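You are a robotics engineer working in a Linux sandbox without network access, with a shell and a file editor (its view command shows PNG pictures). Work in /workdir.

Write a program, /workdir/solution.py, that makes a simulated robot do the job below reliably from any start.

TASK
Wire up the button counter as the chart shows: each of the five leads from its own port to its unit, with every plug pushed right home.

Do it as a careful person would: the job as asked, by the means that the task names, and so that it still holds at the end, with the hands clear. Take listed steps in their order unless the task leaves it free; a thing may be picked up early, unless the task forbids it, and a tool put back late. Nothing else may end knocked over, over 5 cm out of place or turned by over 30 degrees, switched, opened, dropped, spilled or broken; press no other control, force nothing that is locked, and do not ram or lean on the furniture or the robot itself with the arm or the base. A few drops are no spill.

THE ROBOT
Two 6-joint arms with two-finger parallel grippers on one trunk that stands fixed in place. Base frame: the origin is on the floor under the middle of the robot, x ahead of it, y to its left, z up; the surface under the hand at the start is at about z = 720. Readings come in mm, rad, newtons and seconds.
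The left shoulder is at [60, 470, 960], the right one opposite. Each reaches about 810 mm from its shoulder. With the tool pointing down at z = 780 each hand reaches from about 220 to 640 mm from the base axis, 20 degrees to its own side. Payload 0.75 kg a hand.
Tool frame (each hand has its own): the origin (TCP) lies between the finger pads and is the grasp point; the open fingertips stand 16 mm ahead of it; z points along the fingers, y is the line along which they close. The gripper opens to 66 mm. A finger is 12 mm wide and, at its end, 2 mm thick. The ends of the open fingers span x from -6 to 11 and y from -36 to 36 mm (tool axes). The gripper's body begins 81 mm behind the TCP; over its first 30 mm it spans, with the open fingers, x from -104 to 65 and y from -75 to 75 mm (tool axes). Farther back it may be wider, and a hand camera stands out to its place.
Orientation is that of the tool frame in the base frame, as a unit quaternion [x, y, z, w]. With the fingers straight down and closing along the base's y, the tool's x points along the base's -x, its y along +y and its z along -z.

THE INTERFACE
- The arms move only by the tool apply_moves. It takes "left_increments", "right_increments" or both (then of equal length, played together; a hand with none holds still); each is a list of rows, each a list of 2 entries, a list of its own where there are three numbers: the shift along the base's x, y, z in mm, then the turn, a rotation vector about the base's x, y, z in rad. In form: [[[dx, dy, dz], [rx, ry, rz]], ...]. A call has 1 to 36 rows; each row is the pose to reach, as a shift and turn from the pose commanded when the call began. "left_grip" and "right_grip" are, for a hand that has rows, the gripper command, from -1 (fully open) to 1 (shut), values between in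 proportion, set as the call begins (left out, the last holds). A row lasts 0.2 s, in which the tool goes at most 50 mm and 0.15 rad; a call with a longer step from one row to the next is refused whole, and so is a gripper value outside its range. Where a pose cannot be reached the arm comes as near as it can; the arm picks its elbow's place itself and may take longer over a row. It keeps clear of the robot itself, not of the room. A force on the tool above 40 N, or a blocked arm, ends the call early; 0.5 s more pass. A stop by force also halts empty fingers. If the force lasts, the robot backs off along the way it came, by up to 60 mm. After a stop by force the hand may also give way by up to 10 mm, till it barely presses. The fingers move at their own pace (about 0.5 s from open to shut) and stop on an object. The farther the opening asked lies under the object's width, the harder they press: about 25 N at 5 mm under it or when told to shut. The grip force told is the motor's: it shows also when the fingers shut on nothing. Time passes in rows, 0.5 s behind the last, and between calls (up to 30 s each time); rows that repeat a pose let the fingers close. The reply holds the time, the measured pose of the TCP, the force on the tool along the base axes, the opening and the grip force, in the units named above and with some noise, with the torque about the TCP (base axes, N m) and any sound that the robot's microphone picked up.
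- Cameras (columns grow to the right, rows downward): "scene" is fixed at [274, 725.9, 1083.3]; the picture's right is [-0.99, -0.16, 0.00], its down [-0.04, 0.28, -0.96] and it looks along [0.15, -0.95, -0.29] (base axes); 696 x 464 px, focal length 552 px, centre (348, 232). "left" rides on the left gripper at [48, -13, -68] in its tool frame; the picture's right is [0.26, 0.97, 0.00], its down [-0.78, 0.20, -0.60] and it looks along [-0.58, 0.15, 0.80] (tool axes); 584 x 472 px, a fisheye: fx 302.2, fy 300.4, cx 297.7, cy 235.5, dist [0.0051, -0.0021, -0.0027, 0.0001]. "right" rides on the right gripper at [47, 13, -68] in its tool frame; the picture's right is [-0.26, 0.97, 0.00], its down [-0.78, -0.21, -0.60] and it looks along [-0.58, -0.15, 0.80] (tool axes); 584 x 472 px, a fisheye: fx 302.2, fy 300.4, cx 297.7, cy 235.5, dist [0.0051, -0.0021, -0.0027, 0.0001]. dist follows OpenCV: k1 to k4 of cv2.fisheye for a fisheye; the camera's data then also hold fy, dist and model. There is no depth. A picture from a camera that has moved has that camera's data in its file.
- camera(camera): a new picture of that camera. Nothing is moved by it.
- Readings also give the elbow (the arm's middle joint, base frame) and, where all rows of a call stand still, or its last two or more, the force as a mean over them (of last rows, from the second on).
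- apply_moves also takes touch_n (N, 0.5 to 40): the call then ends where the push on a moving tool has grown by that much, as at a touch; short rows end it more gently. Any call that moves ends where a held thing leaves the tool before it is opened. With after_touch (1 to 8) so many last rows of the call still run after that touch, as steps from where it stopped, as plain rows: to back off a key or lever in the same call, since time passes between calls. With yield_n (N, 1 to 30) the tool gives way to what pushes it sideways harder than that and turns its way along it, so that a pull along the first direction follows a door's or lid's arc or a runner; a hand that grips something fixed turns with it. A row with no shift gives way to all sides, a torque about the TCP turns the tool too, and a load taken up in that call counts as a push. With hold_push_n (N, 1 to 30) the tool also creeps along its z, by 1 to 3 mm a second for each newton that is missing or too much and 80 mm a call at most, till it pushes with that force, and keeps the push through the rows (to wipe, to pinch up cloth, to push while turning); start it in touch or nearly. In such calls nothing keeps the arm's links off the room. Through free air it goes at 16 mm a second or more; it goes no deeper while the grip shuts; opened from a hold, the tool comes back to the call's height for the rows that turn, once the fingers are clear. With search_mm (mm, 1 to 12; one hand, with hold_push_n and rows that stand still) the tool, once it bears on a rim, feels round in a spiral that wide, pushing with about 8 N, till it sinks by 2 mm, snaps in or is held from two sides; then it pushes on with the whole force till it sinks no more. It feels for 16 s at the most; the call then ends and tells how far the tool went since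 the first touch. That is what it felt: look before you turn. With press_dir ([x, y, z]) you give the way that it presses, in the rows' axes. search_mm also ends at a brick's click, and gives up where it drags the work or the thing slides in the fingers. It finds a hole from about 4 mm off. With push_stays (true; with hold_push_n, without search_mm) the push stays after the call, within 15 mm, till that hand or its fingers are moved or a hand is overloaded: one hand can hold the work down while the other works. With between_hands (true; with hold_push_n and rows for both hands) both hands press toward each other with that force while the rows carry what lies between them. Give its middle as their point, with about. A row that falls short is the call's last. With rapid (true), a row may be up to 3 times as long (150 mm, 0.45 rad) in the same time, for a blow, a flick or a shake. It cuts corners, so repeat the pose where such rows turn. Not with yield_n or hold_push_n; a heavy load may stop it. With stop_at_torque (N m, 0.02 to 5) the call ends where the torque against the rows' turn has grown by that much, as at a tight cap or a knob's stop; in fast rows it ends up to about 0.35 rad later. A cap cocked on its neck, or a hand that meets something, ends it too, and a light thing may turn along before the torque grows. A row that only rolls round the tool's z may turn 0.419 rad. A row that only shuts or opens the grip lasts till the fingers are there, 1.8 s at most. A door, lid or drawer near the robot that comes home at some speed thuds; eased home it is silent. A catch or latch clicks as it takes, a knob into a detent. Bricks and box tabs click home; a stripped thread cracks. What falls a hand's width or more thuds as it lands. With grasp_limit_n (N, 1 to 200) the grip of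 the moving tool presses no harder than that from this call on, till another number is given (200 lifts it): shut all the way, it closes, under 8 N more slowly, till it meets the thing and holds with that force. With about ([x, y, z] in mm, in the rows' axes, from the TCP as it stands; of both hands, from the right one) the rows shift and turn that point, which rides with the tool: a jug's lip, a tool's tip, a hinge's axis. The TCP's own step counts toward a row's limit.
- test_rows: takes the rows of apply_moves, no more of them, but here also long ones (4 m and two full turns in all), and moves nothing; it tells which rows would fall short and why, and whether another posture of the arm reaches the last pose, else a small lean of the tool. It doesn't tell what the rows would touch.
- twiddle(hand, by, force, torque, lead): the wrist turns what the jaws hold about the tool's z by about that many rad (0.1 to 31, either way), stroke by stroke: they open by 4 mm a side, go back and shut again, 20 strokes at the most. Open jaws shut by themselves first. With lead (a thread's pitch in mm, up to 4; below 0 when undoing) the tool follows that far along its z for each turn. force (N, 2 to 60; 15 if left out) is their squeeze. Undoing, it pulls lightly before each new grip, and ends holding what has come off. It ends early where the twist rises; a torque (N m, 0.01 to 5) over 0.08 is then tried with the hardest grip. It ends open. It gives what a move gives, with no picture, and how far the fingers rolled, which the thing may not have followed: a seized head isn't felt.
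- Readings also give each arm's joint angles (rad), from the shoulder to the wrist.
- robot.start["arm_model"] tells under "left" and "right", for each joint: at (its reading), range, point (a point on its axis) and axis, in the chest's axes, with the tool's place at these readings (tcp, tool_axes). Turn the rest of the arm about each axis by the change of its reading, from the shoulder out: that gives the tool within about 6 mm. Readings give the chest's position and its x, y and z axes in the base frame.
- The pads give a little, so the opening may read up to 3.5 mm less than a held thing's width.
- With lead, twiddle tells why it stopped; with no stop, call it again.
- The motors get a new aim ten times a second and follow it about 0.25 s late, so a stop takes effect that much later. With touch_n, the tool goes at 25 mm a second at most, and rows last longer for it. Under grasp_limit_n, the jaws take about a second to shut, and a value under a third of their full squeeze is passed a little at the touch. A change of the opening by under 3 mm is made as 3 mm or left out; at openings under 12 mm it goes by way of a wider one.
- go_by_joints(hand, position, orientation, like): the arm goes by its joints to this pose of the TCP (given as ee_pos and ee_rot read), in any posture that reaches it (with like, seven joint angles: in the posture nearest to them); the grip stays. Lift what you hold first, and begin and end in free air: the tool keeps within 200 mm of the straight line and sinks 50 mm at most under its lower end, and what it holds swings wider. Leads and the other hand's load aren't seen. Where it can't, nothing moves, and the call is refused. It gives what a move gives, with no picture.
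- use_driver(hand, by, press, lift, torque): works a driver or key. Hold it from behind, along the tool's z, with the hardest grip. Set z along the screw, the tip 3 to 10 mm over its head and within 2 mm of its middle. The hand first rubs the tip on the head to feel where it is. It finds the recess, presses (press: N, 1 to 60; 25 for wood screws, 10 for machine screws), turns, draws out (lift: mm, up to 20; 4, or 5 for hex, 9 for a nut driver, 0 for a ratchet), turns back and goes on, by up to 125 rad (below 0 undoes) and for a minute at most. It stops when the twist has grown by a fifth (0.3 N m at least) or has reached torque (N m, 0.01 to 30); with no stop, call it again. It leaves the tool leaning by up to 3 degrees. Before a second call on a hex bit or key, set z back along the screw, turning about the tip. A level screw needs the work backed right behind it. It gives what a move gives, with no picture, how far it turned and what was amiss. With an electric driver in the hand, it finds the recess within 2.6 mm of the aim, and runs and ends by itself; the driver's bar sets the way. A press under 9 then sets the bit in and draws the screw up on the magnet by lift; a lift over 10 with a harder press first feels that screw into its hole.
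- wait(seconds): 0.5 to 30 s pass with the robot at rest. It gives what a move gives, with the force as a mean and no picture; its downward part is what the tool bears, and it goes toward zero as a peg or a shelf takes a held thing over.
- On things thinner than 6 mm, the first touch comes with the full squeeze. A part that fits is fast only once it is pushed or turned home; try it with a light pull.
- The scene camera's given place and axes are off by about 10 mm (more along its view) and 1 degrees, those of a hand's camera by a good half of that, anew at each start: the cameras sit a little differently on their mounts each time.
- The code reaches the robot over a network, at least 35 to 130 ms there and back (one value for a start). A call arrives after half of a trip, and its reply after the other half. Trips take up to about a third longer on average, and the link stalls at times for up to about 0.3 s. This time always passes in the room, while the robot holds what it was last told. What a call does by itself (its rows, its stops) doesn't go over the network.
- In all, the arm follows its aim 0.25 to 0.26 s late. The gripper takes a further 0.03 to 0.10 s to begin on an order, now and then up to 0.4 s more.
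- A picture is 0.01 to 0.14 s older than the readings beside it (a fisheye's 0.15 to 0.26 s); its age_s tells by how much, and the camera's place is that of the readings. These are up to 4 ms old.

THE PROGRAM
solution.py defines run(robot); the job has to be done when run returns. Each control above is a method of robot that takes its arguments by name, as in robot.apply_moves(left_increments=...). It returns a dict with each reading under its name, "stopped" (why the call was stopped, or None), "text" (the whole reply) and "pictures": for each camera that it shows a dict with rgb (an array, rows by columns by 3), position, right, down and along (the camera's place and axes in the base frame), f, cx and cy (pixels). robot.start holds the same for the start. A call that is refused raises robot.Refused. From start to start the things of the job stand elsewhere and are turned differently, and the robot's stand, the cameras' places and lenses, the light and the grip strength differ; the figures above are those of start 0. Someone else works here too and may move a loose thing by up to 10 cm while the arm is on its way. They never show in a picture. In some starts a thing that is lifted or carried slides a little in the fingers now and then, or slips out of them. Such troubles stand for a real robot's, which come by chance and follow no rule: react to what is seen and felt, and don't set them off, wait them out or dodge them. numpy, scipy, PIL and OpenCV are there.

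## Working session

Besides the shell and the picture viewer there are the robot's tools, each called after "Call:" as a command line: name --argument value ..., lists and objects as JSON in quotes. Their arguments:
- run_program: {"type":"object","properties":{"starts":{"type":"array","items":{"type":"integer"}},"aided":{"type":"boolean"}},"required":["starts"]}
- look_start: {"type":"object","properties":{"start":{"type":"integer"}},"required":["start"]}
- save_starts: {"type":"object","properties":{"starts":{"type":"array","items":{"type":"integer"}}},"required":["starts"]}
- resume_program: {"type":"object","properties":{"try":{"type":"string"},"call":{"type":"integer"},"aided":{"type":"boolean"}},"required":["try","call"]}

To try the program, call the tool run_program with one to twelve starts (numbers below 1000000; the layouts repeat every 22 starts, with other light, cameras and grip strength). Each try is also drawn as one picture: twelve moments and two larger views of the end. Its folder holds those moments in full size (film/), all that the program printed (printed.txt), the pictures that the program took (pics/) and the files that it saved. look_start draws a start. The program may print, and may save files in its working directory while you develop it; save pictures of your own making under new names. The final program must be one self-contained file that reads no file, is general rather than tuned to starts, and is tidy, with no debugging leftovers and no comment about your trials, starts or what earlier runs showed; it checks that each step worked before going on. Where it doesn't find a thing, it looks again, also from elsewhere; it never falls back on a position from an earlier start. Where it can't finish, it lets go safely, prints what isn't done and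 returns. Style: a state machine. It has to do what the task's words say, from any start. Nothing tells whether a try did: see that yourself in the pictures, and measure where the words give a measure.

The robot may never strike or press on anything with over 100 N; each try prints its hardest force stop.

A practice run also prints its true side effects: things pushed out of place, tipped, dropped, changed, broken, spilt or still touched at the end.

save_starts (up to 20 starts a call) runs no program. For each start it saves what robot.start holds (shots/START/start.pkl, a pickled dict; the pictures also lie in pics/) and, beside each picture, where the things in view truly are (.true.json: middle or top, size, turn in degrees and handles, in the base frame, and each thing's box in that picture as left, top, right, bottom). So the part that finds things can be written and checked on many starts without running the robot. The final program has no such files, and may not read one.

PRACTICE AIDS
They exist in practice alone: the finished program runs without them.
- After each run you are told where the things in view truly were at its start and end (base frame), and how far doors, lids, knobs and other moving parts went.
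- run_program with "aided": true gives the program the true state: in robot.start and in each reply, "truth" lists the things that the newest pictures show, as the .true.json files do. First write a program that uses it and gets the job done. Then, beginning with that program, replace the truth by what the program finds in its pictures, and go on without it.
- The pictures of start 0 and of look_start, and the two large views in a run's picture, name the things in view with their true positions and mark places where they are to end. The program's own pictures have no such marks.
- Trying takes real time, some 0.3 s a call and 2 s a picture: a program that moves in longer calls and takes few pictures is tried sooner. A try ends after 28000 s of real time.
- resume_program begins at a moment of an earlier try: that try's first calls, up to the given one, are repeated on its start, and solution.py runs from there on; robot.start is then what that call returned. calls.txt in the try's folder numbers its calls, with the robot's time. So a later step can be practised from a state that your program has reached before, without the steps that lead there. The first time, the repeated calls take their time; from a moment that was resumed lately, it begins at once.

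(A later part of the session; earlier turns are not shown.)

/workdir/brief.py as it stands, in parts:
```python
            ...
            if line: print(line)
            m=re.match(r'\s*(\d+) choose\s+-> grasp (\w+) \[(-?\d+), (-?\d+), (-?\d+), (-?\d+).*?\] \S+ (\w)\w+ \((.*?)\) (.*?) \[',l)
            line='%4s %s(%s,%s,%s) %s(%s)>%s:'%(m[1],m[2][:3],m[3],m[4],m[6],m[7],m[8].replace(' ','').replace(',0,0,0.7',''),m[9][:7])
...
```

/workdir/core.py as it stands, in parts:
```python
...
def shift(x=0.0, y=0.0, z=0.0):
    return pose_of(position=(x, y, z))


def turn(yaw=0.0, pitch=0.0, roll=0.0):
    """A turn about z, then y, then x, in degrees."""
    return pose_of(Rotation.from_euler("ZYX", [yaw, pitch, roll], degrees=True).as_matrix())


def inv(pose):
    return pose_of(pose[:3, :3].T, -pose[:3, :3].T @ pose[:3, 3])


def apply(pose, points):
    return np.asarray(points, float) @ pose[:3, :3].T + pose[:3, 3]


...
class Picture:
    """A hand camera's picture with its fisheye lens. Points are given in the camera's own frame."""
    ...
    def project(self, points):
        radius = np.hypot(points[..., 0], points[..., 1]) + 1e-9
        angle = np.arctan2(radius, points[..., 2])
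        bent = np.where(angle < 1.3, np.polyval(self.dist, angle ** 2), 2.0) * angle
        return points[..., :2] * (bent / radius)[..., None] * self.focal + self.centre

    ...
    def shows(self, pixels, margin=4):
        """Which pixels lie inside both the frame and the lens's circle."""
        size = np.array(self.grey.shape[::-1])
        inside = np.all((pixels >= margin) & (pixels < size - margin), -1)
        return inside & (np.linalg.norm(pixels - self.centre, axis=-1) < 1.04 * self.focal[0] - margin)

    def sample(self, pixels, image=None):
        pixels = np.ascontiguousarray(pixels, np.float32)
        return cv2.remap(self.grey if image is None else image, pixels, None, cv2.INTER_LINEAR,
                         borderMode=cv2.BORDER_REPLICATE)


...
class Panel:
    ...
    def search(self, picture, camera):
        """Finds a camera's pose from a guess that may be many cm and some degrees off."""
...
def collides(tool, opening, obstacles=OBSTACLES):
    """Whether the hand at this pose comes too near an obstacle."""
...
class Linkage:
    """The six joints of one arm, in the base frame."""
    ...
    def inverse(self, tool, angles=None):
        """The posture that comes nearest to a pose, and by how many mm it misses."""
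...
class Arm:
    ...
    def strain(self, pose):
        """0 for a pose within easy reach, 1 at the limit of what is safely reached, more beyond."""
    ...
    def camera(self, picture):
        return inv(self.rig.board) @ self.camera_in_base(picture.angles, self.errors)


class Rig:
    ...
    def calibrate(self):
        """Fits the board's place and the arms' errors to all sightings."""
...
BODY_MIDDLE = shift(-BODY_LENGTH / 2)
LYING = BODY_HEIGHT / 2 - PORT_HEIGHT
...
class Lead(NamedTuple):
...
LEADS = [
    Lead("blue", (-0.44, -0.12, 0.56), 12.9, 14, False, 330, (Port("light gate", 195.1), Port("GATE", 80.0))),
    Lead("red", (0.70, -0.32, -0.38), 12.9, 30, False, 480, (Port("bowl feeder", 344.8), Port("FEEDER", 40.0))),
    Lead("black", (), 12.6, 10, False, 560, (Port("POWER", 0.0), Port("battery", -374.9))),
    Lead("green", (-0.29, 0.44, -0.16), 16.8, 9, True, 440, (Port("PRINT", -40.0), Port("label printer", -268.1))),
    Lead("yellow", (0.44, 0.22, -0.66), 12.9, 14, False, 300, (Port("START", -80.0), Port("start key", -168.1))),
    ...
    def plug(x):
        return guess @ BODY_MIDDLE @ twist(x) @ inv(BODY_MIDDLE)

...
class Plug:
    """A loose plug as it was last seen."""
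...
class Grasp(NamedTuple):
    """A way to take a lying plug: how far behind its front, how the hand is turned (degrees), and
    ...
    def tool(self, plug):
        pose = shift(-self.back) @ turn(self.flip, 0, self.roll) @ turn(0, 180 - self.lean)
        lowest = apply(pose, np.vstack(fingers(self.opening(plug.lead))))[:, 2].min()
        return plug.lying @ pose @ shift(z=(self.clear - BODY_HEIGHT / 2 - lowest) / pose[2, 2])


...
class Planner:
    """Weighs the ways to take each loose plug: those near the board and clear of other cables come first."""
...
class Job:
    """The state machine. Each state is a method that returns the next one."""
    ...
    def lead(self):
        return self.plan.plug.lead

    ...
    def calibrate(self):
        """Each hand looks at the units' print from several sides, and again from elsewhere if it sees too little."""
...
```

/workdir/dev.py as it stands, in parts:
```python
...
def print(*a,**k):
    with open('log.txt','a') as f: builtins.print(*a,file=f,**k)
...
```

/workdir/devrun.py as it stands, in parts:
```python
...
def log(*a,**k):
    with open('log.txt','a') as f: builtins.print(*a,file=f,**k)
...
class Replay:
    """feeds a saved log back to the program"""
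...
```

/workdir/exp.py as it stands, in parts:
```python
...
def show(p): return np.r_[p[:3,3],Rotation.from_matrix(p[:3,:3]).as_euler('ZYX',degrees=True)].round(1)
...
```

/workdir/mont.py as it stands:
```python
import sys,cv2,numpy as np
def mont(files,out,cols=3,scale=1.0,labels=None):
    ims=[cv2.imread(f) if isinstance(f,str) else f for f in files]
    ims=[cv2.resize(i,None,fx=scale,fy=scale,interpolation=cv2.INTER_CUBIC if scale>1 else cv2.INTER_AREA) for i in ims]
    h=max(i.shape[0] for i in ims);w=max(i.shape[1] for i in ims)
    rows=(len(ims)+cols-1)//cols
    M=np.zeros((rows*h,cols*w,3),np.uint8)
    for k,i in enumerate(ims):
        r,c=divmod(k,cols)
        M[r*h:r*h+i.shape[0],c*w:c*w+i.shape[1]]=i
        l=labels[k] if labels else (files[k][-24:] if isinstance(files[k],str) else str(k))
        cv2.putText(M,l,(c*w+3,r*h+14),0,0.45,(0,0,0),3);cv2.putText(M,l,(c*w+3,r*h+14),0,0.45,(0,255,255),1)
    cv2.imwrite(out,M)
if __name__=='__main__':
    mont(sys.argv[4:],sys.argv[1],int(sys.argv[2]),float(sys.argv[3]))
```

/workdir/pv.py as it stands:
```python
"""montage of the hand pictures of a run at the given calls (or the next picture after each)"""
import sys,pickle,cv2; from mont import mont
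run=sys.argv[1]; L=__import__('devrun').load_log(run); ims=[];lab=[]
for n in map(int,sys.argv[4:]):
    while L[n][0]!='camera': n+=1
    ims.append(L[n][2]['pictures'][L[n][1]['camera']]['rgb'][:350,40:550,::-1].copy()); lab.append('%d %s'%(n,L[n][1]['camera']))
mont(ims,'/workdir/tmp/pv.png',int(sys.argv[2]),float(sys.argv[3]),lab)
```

View /workdir/tmp/m.png

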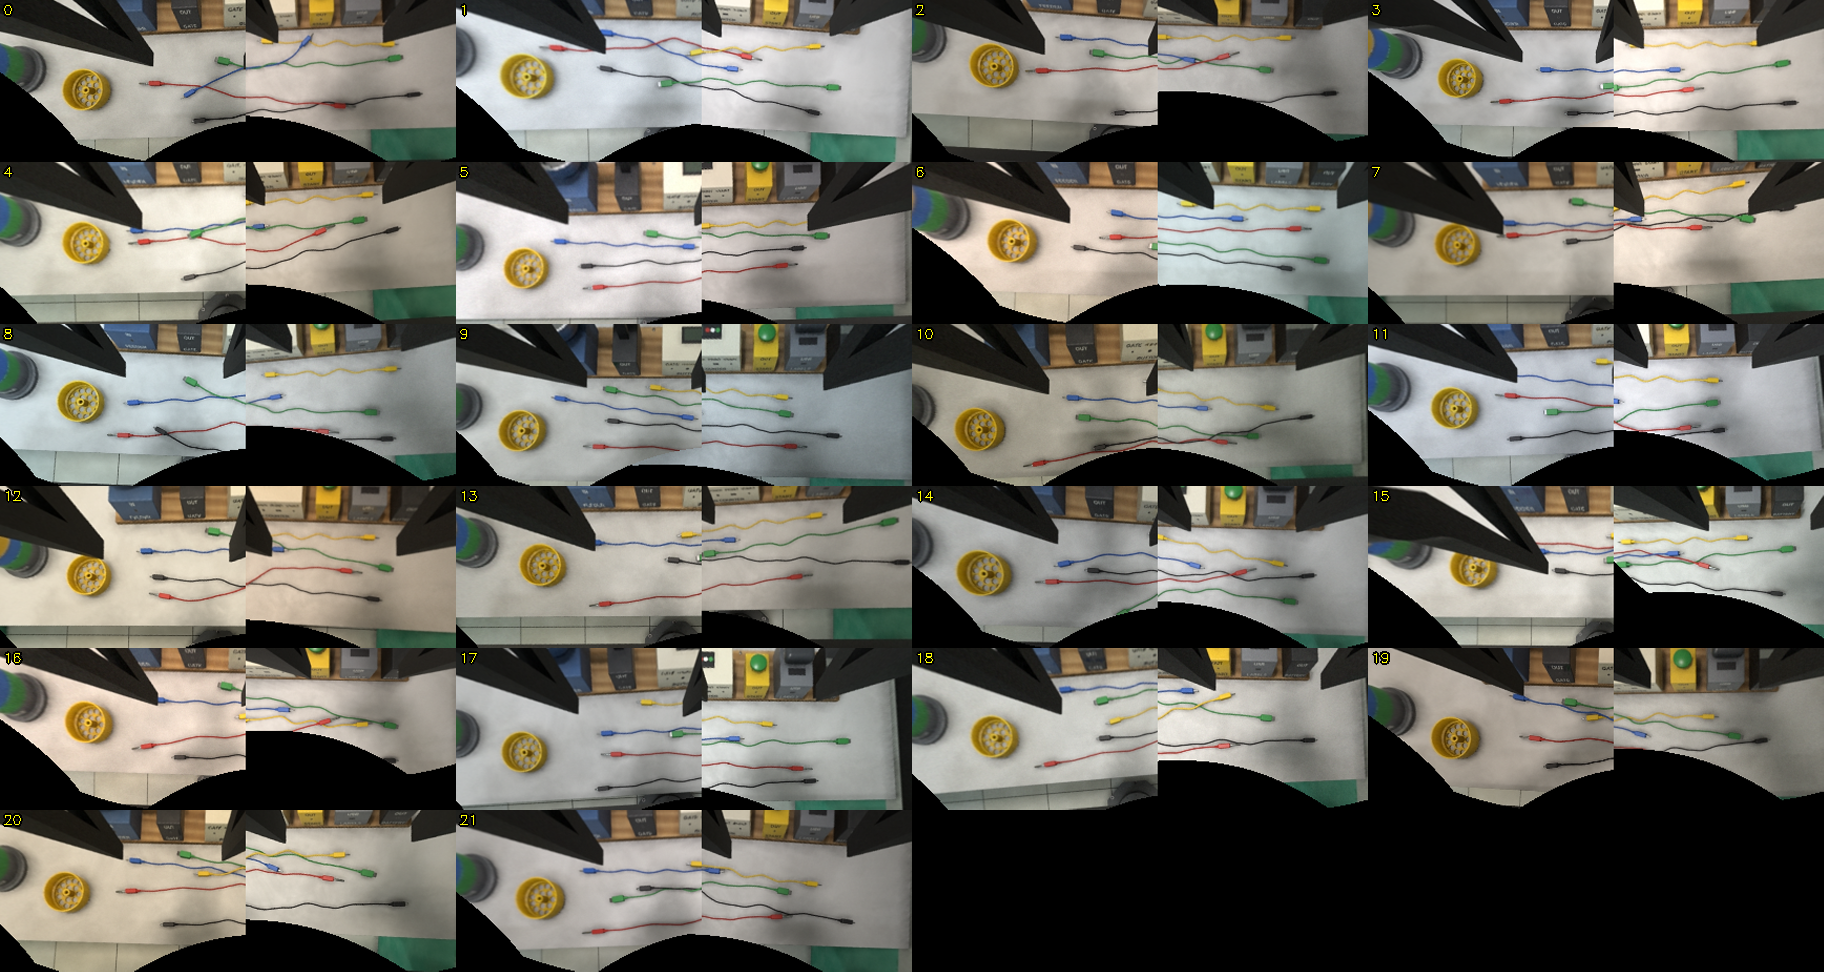

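```bash
cd /workdir && awk '/^ 358 choose/{p=1} /^ 437 choose/{p=0} p' runs/024_start8/log.txt | grep -v 'inspect  -> choose' | cut -c1-170 | head -24; echo; awk '/^ 202 choose/{p=1} /^ 239 choose/{p=0} p' runs/024_start1/log.txt | cut -c1-170 | head -24; python3 pv.py 024_start8 4 0.62 357 360 372 389; cp tmp/pv.png tmp/pv1.png; python3 pv.py 024_start1 4 0.62 204 212 214 225 303 318 512 562; python3 -c "
import cv2,numpy as np
cv2.imwrite('/workdir/tmp/pv.png',np.vstack([cv2.imread('/workdir/tmp/pv1.png'),cv2.imread('/workdir/tmp/pv.png')]))"
```

```text
 358 choose   -> grasp black [-186, 186, -40, 104, 1, 0] 1.80 left (5, 11, 0, 0, 0.7) None [-0.4, -0.0, -0.0, 0.1, 1.1]
      shut 11.9 32.5
 358 grasp    -> set_down w 11.9/33 err [-0.7  0.1 -0.1 -0.7 -0.5] roll 0 pads [-7.4  0.  -2.6]
 366 set_down -> survey 
 372 survey   -> choose bla(-181,159,116)
 372 choose   -> inspect black [-188, 174, -40, 116, 1, -3] 1.60 left (15, 4, 0, 0, 5.2) None [-0.4, -0.4, 0.1, 0.4, 1.0]
 374 choose   -> grasp black [-188, 174, -40, 117, 2, -3] 1.65 left (15, 4, 0, 0, 5.2) None [-0.6, -0.0, 0.1, 0.6, 1.6]
      shut 12.3 32.9
 374 grasp    -> set_down w 11.9/33 err [ 0.9 -1.6 -1.  -0.9  2.1] roll 0 pads [-20.    0.    3.2]
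 382 set_down -> survey 
 388 survey   -> choose bla(-183,152,124)
 388 choose   -> inspect black [-192, 165, -40, 124, 1, -2] 1.87 left (11, 4, 0, 180, 5.2) None [-0.4, -0.1, 0.1, 0.4, 1.2]
 388 inspect  -> survey 
 390 survey   -> choose bla(-181,149,124)
 394 choose   -> inspect black [-190, 163, -39, 124, 0, 7] 1.74 left (20, 4, 0, 180, 5.2) None [1.6, -2.1, 0.4, 0.1, -0.3]
 394 inspect  -> survey 
 396 survey   -> choose bla(-182,152,124)
 400 choose   -> inspect black [-191, 166, -39, 124, -1, 6] 1.72 left (26, 4, 0, 180, 5.2) None [0.5, 0.7, 0.4, 0.5, -0.7]
 400 inspect  -> survey 
 402 survey   -> choose bla(-182,152,125)
 406 choose   -> inspect black [-192, 165, -39, 125, 0, 5] 1.76 left (15, 4, 0, 180, 5.2) None [0.3, -0.1, 0.3, 1.2, 0.1]
 406 inspect  -> survey 
 408 survey   -> choose bla(-181,152,124)
 412 choose   -> inspect black [-191, 165, -39, 125, 0, 6] 1.67 left (5, 18, 0, 180, 0.7) None [0.8, 0.1, 0.4, 0.7, -0.2]

 202 choose   -> grasp red [-83, 300, -41, 77, 1, 4] 1.88 left (15, 18, 0, 0, 0.7) bowl feeder [-1.2, 1.7, -1.1, 7.3, 1.1]
      shut 11.0 26.0
 202 grasp    -> present w 11.0/25 err [  2.7   5.2  -1.1 117.    0. ] roll 0 pads [-18.9   0.   -0.2]
      held share 0.54 moved [-1.1  2.4 -2.1  0.2  4.2  0. ]
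 210 present  -> enter w 11.0/26 err [ 6.5  0.2 -2.1 64.   4.3] roll 0 pads [-17.9  -2.3   0.6]
      F 4s [6.9 4.1 5. ] err [ 6.6  0.5 -2.9 91.6  4.3] [-4.   1.2  1.6]  
 212 enter    -> push 
      F 10w [7.7 2.6 0.9] err [ 7.4  1.1 -4.6 94.4  9. ] [-15.4   3.8   0.6]  
      F 13w [8.8 3.1 0.2] err [ 7.5  0.8 -5.1 92.1 12.3] [-19.1   4.3  -0.5]  
      F 16w [10.4  4.  -0. ] err [ 8.1  0.7 -5.3 92.3 18.3] [-22.7   4.5  -1. ]  
      F 16w [13.   4.7  0.3] err [ 9.7  1.2 -5.1 91.5 24.1] [-19.9   3.1  -3. ]  
      F 16w [16.6  5.3  1.2] err [11.4  0.6 -6.4 91.7 32.8] [-21.    4.4  -1.2]  
      call 223 miss 29.9 [-10.4 353.2  31.7] [-7.1  3.1  1.3]   
      F 16w [40.7 11.4 19.7] err [13.5  0.5 -5.7 92.1 49. ] [-7.1  3.1  1.3]  
 217 push     -> release 
      gap bowl feeder None true [ 21.7  -7.2  39.5 -80.    0. ]
 223 release  -> reseat 
      shut 0.0 20.3
 228 reseat   -> recover 
 233 recover  -> survey 
 235 survey   -> choose blu(-207,260,62)! blu(-129,-91,-93)! red(-33,343,52) bla(-240,-305,-99) bla(-137,293,75) gre(-177,132,94) gre(-163,-359,-89)
 237 choose   -> inspect red [-24, 356, -40, 52, 1, -6] 1.96 left (15, 26, -10, 0, 0.7) bowl feeder [-0.2, -1.0, -0.7, -27.9, 1.1]
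 237 inspect  -> choose 
```

View /workdir/tmp/pv.png

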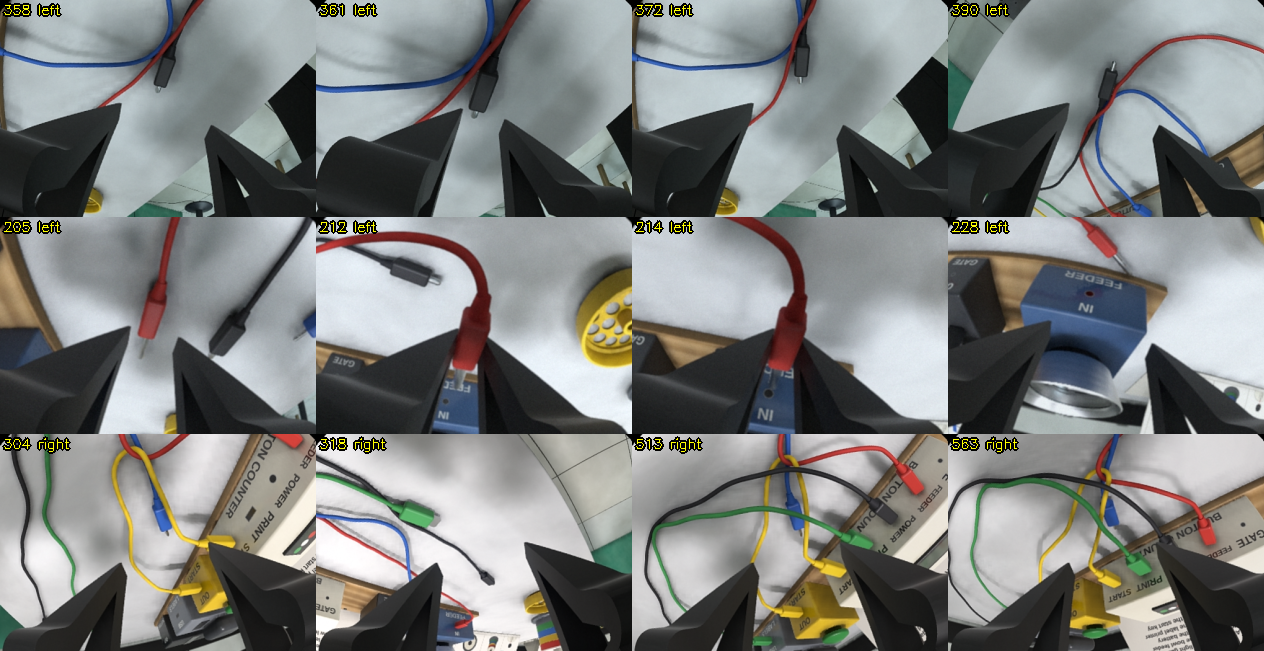

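```bash
cd /workdir && python3 - <<'E'
import re,glob,numpy as np
rows=[]
for f in glob.glob('runs/02[34]_*/log.txt'):
    cur=[];col=None
    for l in open(f):
        m=re.search(r'-> grasp (\w+)',l)
        if m: col=m[1]
        if l.startswith('      F'):
            v=[float(x) for x in re.search(r'\[(.*?)\]',l)[1].split()]; cur.append((int(l.split()[1][:-1]),v,'snap' in l))
        if 'push     -> release' in l or 'enter    -> present' in l:
            if any(c[2] for c in cur):
                k=[c[2] for c in cur].index(True); A=np.array([c[1] for c in cur[:k+1]])
                rows.append((col,cur[k][0],np.abs(A[:,1]).max(),np.abs(A[:,2]).max(),A[0,0],A[-1,0]))
            cur=[]
for c in 'yellow blue red green black'.split():
    R=np.array([r[1:] for r in rows if r[0]==c]); print(c,len(R),'F',sorted(R[:,0].astype(int).tolist()),'y',np.percentile(R[:,1],[50,100]).round(1),'z',np.percentile(R[:,2],[50,90,100]).round(1),'first',np.percentile(R[:,3],[0,50,100]).round(1),'snap at',np.percentile(R[:,4],[0,50,100]).round(1))
from core import *
L=LEADS[0]; P=Plug(L,shift(0,0,LYING),1)
for lean in (4,11,18,26,34): print(lean,[apply(inv(inv(Grasp(15,lean,r,0,0.7).tool(P))@P.lying),[3,0,14])[[0,2]].round(1).tolist() for r in (0,10,18)])
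E
cat > tmap.py <<'E'
"""replays a run's sightings and draws table pictures from above"""
import sys,importlib.util,numpy as np,cv2
from devrun import *
from mont import mont
def old(n):
    spec=importlib.util.spec_from_file_location('old',f'/workdir/cores/core_{n}.py'); m=importlib.util.module_from_spec(spec); spec.loader.exec_module(m); return m
if __name__=='__main__':
    ims=[]
    for run in sys.argv[1:]:
        m=old(run[:3]); r=Replay(run); j=m.Job(r); j.calibrate()
        X,Y=np.meshgrid(np.arange(20,-400,-1.5),np.arange(640,-720,-1.5),indexing='ij'); P=np.stack([X,Y,0*X-45],-1); out=np.zeros(P.shape,np.float32); best=np.full(X.shape,9.)
        for n in range(r.n,r.n+9):
            name,k,rep=r.L[n]
            if name!='camera': continue
            a=j.rig.arms[k['camera']=='left']; p=m.Picture(rep['pictures'][a.side]); p.angles=a.linkage.inverse(p.read_pose@m.inv(a.mount),np.array(r.L[n-1][2][a.side+'_joint angles'])[m.Linkage.JOINTS])[0]; c=a.camera(p)
            u=p.project(m.apply(m.inv(c),P)); d=np.hypot(X-c[0,3],Y-c[1,3])/c[2,3]+9*~p.shows(u); w=d<best; out[w]=p.sample(u,p.rgb)[w]; best[w]=d[w]
        out=np.ascontiguousarray(out.astype(np.uint8)[...,::-1])
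        for x in (-300,-350): cv2.line(out,(0,int((20-x)/1.5)),(2000,int((20-x)/1.5)),(255,0,255),1)
        for y in (400,0,-500,-600): cv2.line(out,(int((640-y)/1.5),0),(int((640-y)/1.5),500),(255,0,255),1)
        ims.append(out)
    mont(ims,'tmp/m.png',2,0.85)
E
python3 tmap.py 024_start0 024_start7 023_start17 024_start4
```

```text
yellow 15 F [10, 10, 10, 10, 10, 10, 10, 10, 10, 13, 13, 13, 13, 13, 16] y [0.4 1.2] z [1.  2.2 2.7] first [0.  2.3 3.5] snap at [13.8 14.3 15.4]
blue 16 F [10, 10, 10, 10, 10, 10, 10, 10, 13, 13, 13, 13, 13, 13, 13, 22] y [1.1 3. ] z [1.6 2.6 4.4] first [0.3 2.2 3.7] snap at [13.  14.5 22.5]
red 16 F [10, 10, 10, 10, 10, 10, 10, 10, 10, 10, 10, 10, 10, 13, 13, 13] y [1.3 2.7] z [2.8 3.4 4.1] first [1.3 2.7 5.8] snap at [29.7 30.9 35.6]
green 14 F [10, 10, 10, 10, 10, 11, 13, 13, 13, 16, 16, 16, 16, 19] y [0.5 1.2] z [1.2 1.5 1.7] first [0.8 1.8 2.5] snap at [ 7.7  9.1 10.1]
black 16 F [8, 10, 10, 10, 10, 10, 10, 10, 10, 10, 13, 13, 13, 13, 13, 16] y [0.6 1.7] z [1.1 1.6 1.9] first [0.9 2.3 3.5] snap at [ 7.6  9.8 11.3]
4 [[-17.9, -1.2], [-18.1, 1.0], [-18.2, 2.5]]
11 [[-18.0, -0.5], [-18.4, 1.6], [-18.7, 3.2]]
18 [[-18.2, 0.1], [-18.9, 2.2], [-19.4, 3.8]]
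26 [[-18.7, 0.7], [-19.7, 2.8], [-20.5, 4.3]]
34 [[-19.4, 1.1], [-20.8, 3.2], [-22.0, 4.7]]Traceback (most recent call last):
  File "/workdir/tmap.py", line 10, in <module>
    m=old(run[:3]); r=Replay(run); j=m.Job(r); j.calibrate()
  File "/workdir/tmap.py", line 6, in old
    spec=importlib.util.spec_from_file_location('old',f'/workdir/cores/core_{n}.py'); m=importlib.util.module_from_spec(spec); spec.loader.exec_module(m); return m
                                                                                                                               ~~~~~~~~~~~~~~~~~~~~~~~^^^
  File "<frozen importlib._bootstrap_external>", line 1019, in exec_module
  File "<frozen importlib._bootstrap_external>", line 1156, in get_code
  File "<frozen importlib._bootstrap_external>", line 1214, in get_data
FileNotFoundError: [Errno 2] No such file or directory: '/workdir/cores/core_023.py'
```

View /workdir/tmp/m.png

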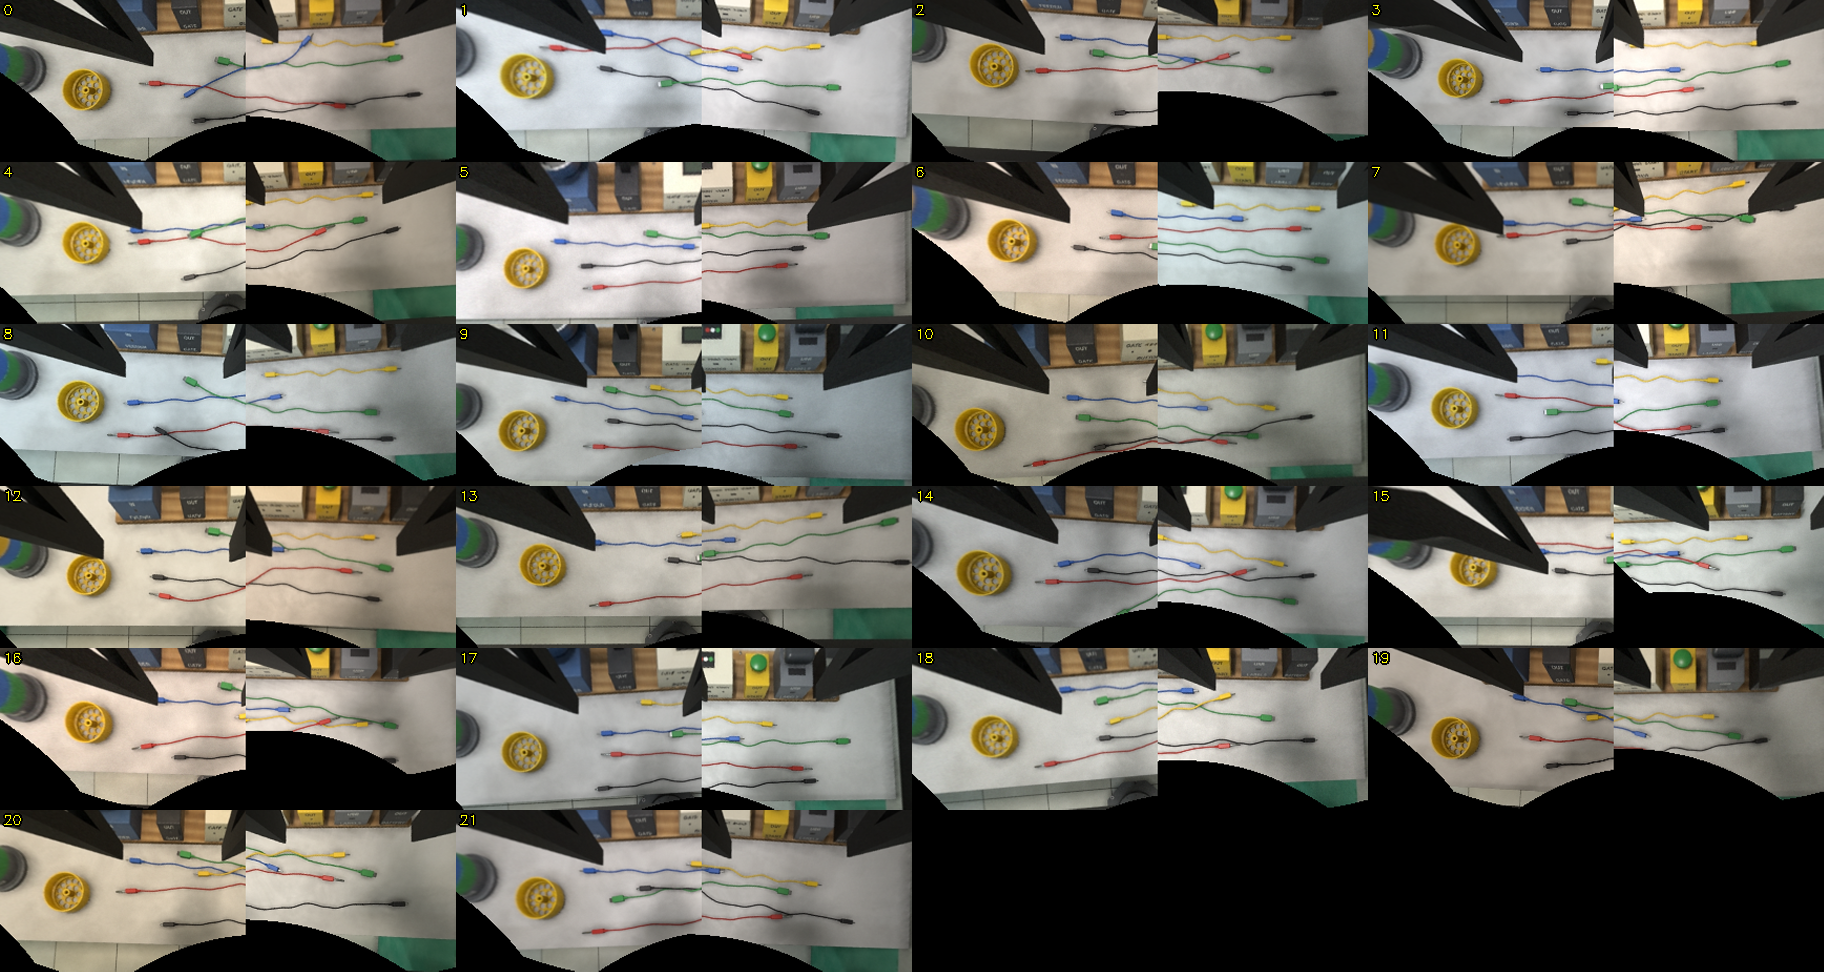

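```bash
cd /workdir && cp cores/core_024.py cores/core_023.py && python3 tmap.py 024_start0 024_start7 023_start17 024_start4 && mv tmp/m.png tmp/m2.png
```

```text
(no output)
```

View /workdir/tmp/m2.png

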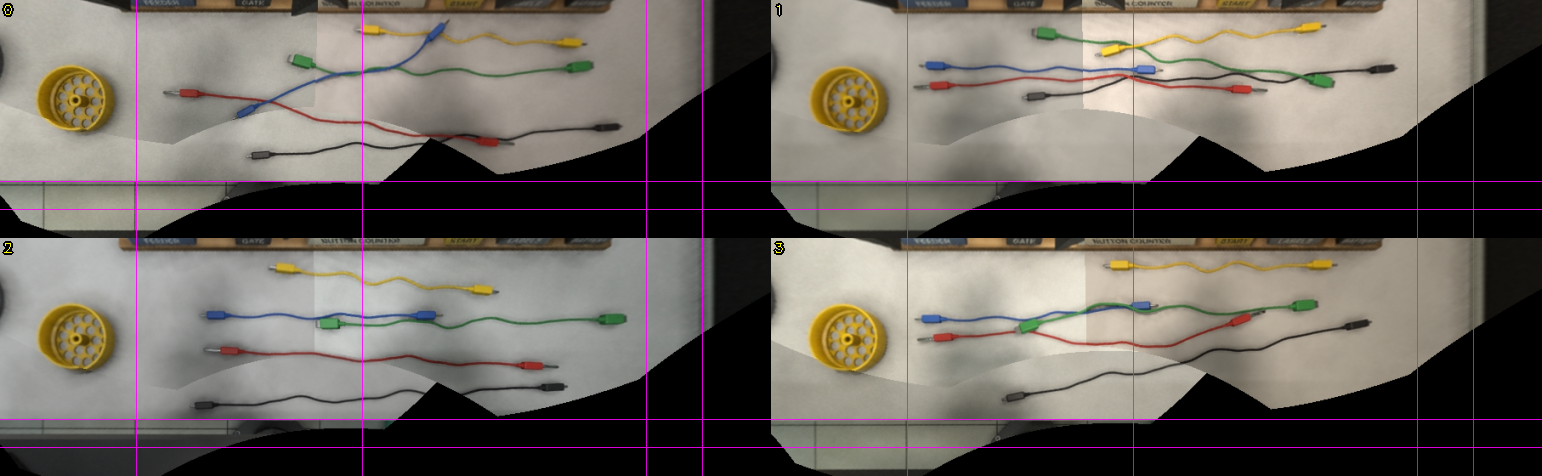

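```bash
cd /workdir && python3 - <<'E'
from core import *
from devrun import *
from exp import show
r=Replay('024_start8'); j=Job(r)
p0=Planner.place
def place(s,plan,hold):
    out=p0(s,plan,hold); print(r.n,plan.plug.lead.colour,plan.arm.side,show(plan.plug.pose),None if out is None else show(out),show(hold))
    if r.n>360 and r.n<370:
        for y in (60,0,-60): 
            t=shift(-200,y,LYING)@turn(60)@inv(BODY_MIDDLE)@inv(hold); print(y,plan.arm.strain(t),plan.arm.strain(t@shift(z=-90)),collides(t,40))
    if r.n>380: raise SystemExit
    return out
Planner.place=place
j.run()
E
```

```text
224 blue right [-94.7 -67.6 -40.4 -50.6  -0.5  -2.1] [-106.3   -7.9  -39.5  -30.     0.     0. ] [-25.5   0.   21.3 180.  -18.4 180. ]
366 black left [-186.2  186.5  -39.6  104.     0.2    3. ] None [ -4.7   0.   12.8 180.  -11.1 180. ]
60 1.3333942559330911 1.5909795734458048 False
0 2.452319936406589 2.717189235740072 False
-60 3.592180846460572 3.8628751033115543 False
382 black left [-188.4  173.9  -39.5  116.8    1.8    0.6] None [-16.8   0.   18.5 180.   -3.9 180. ]
```

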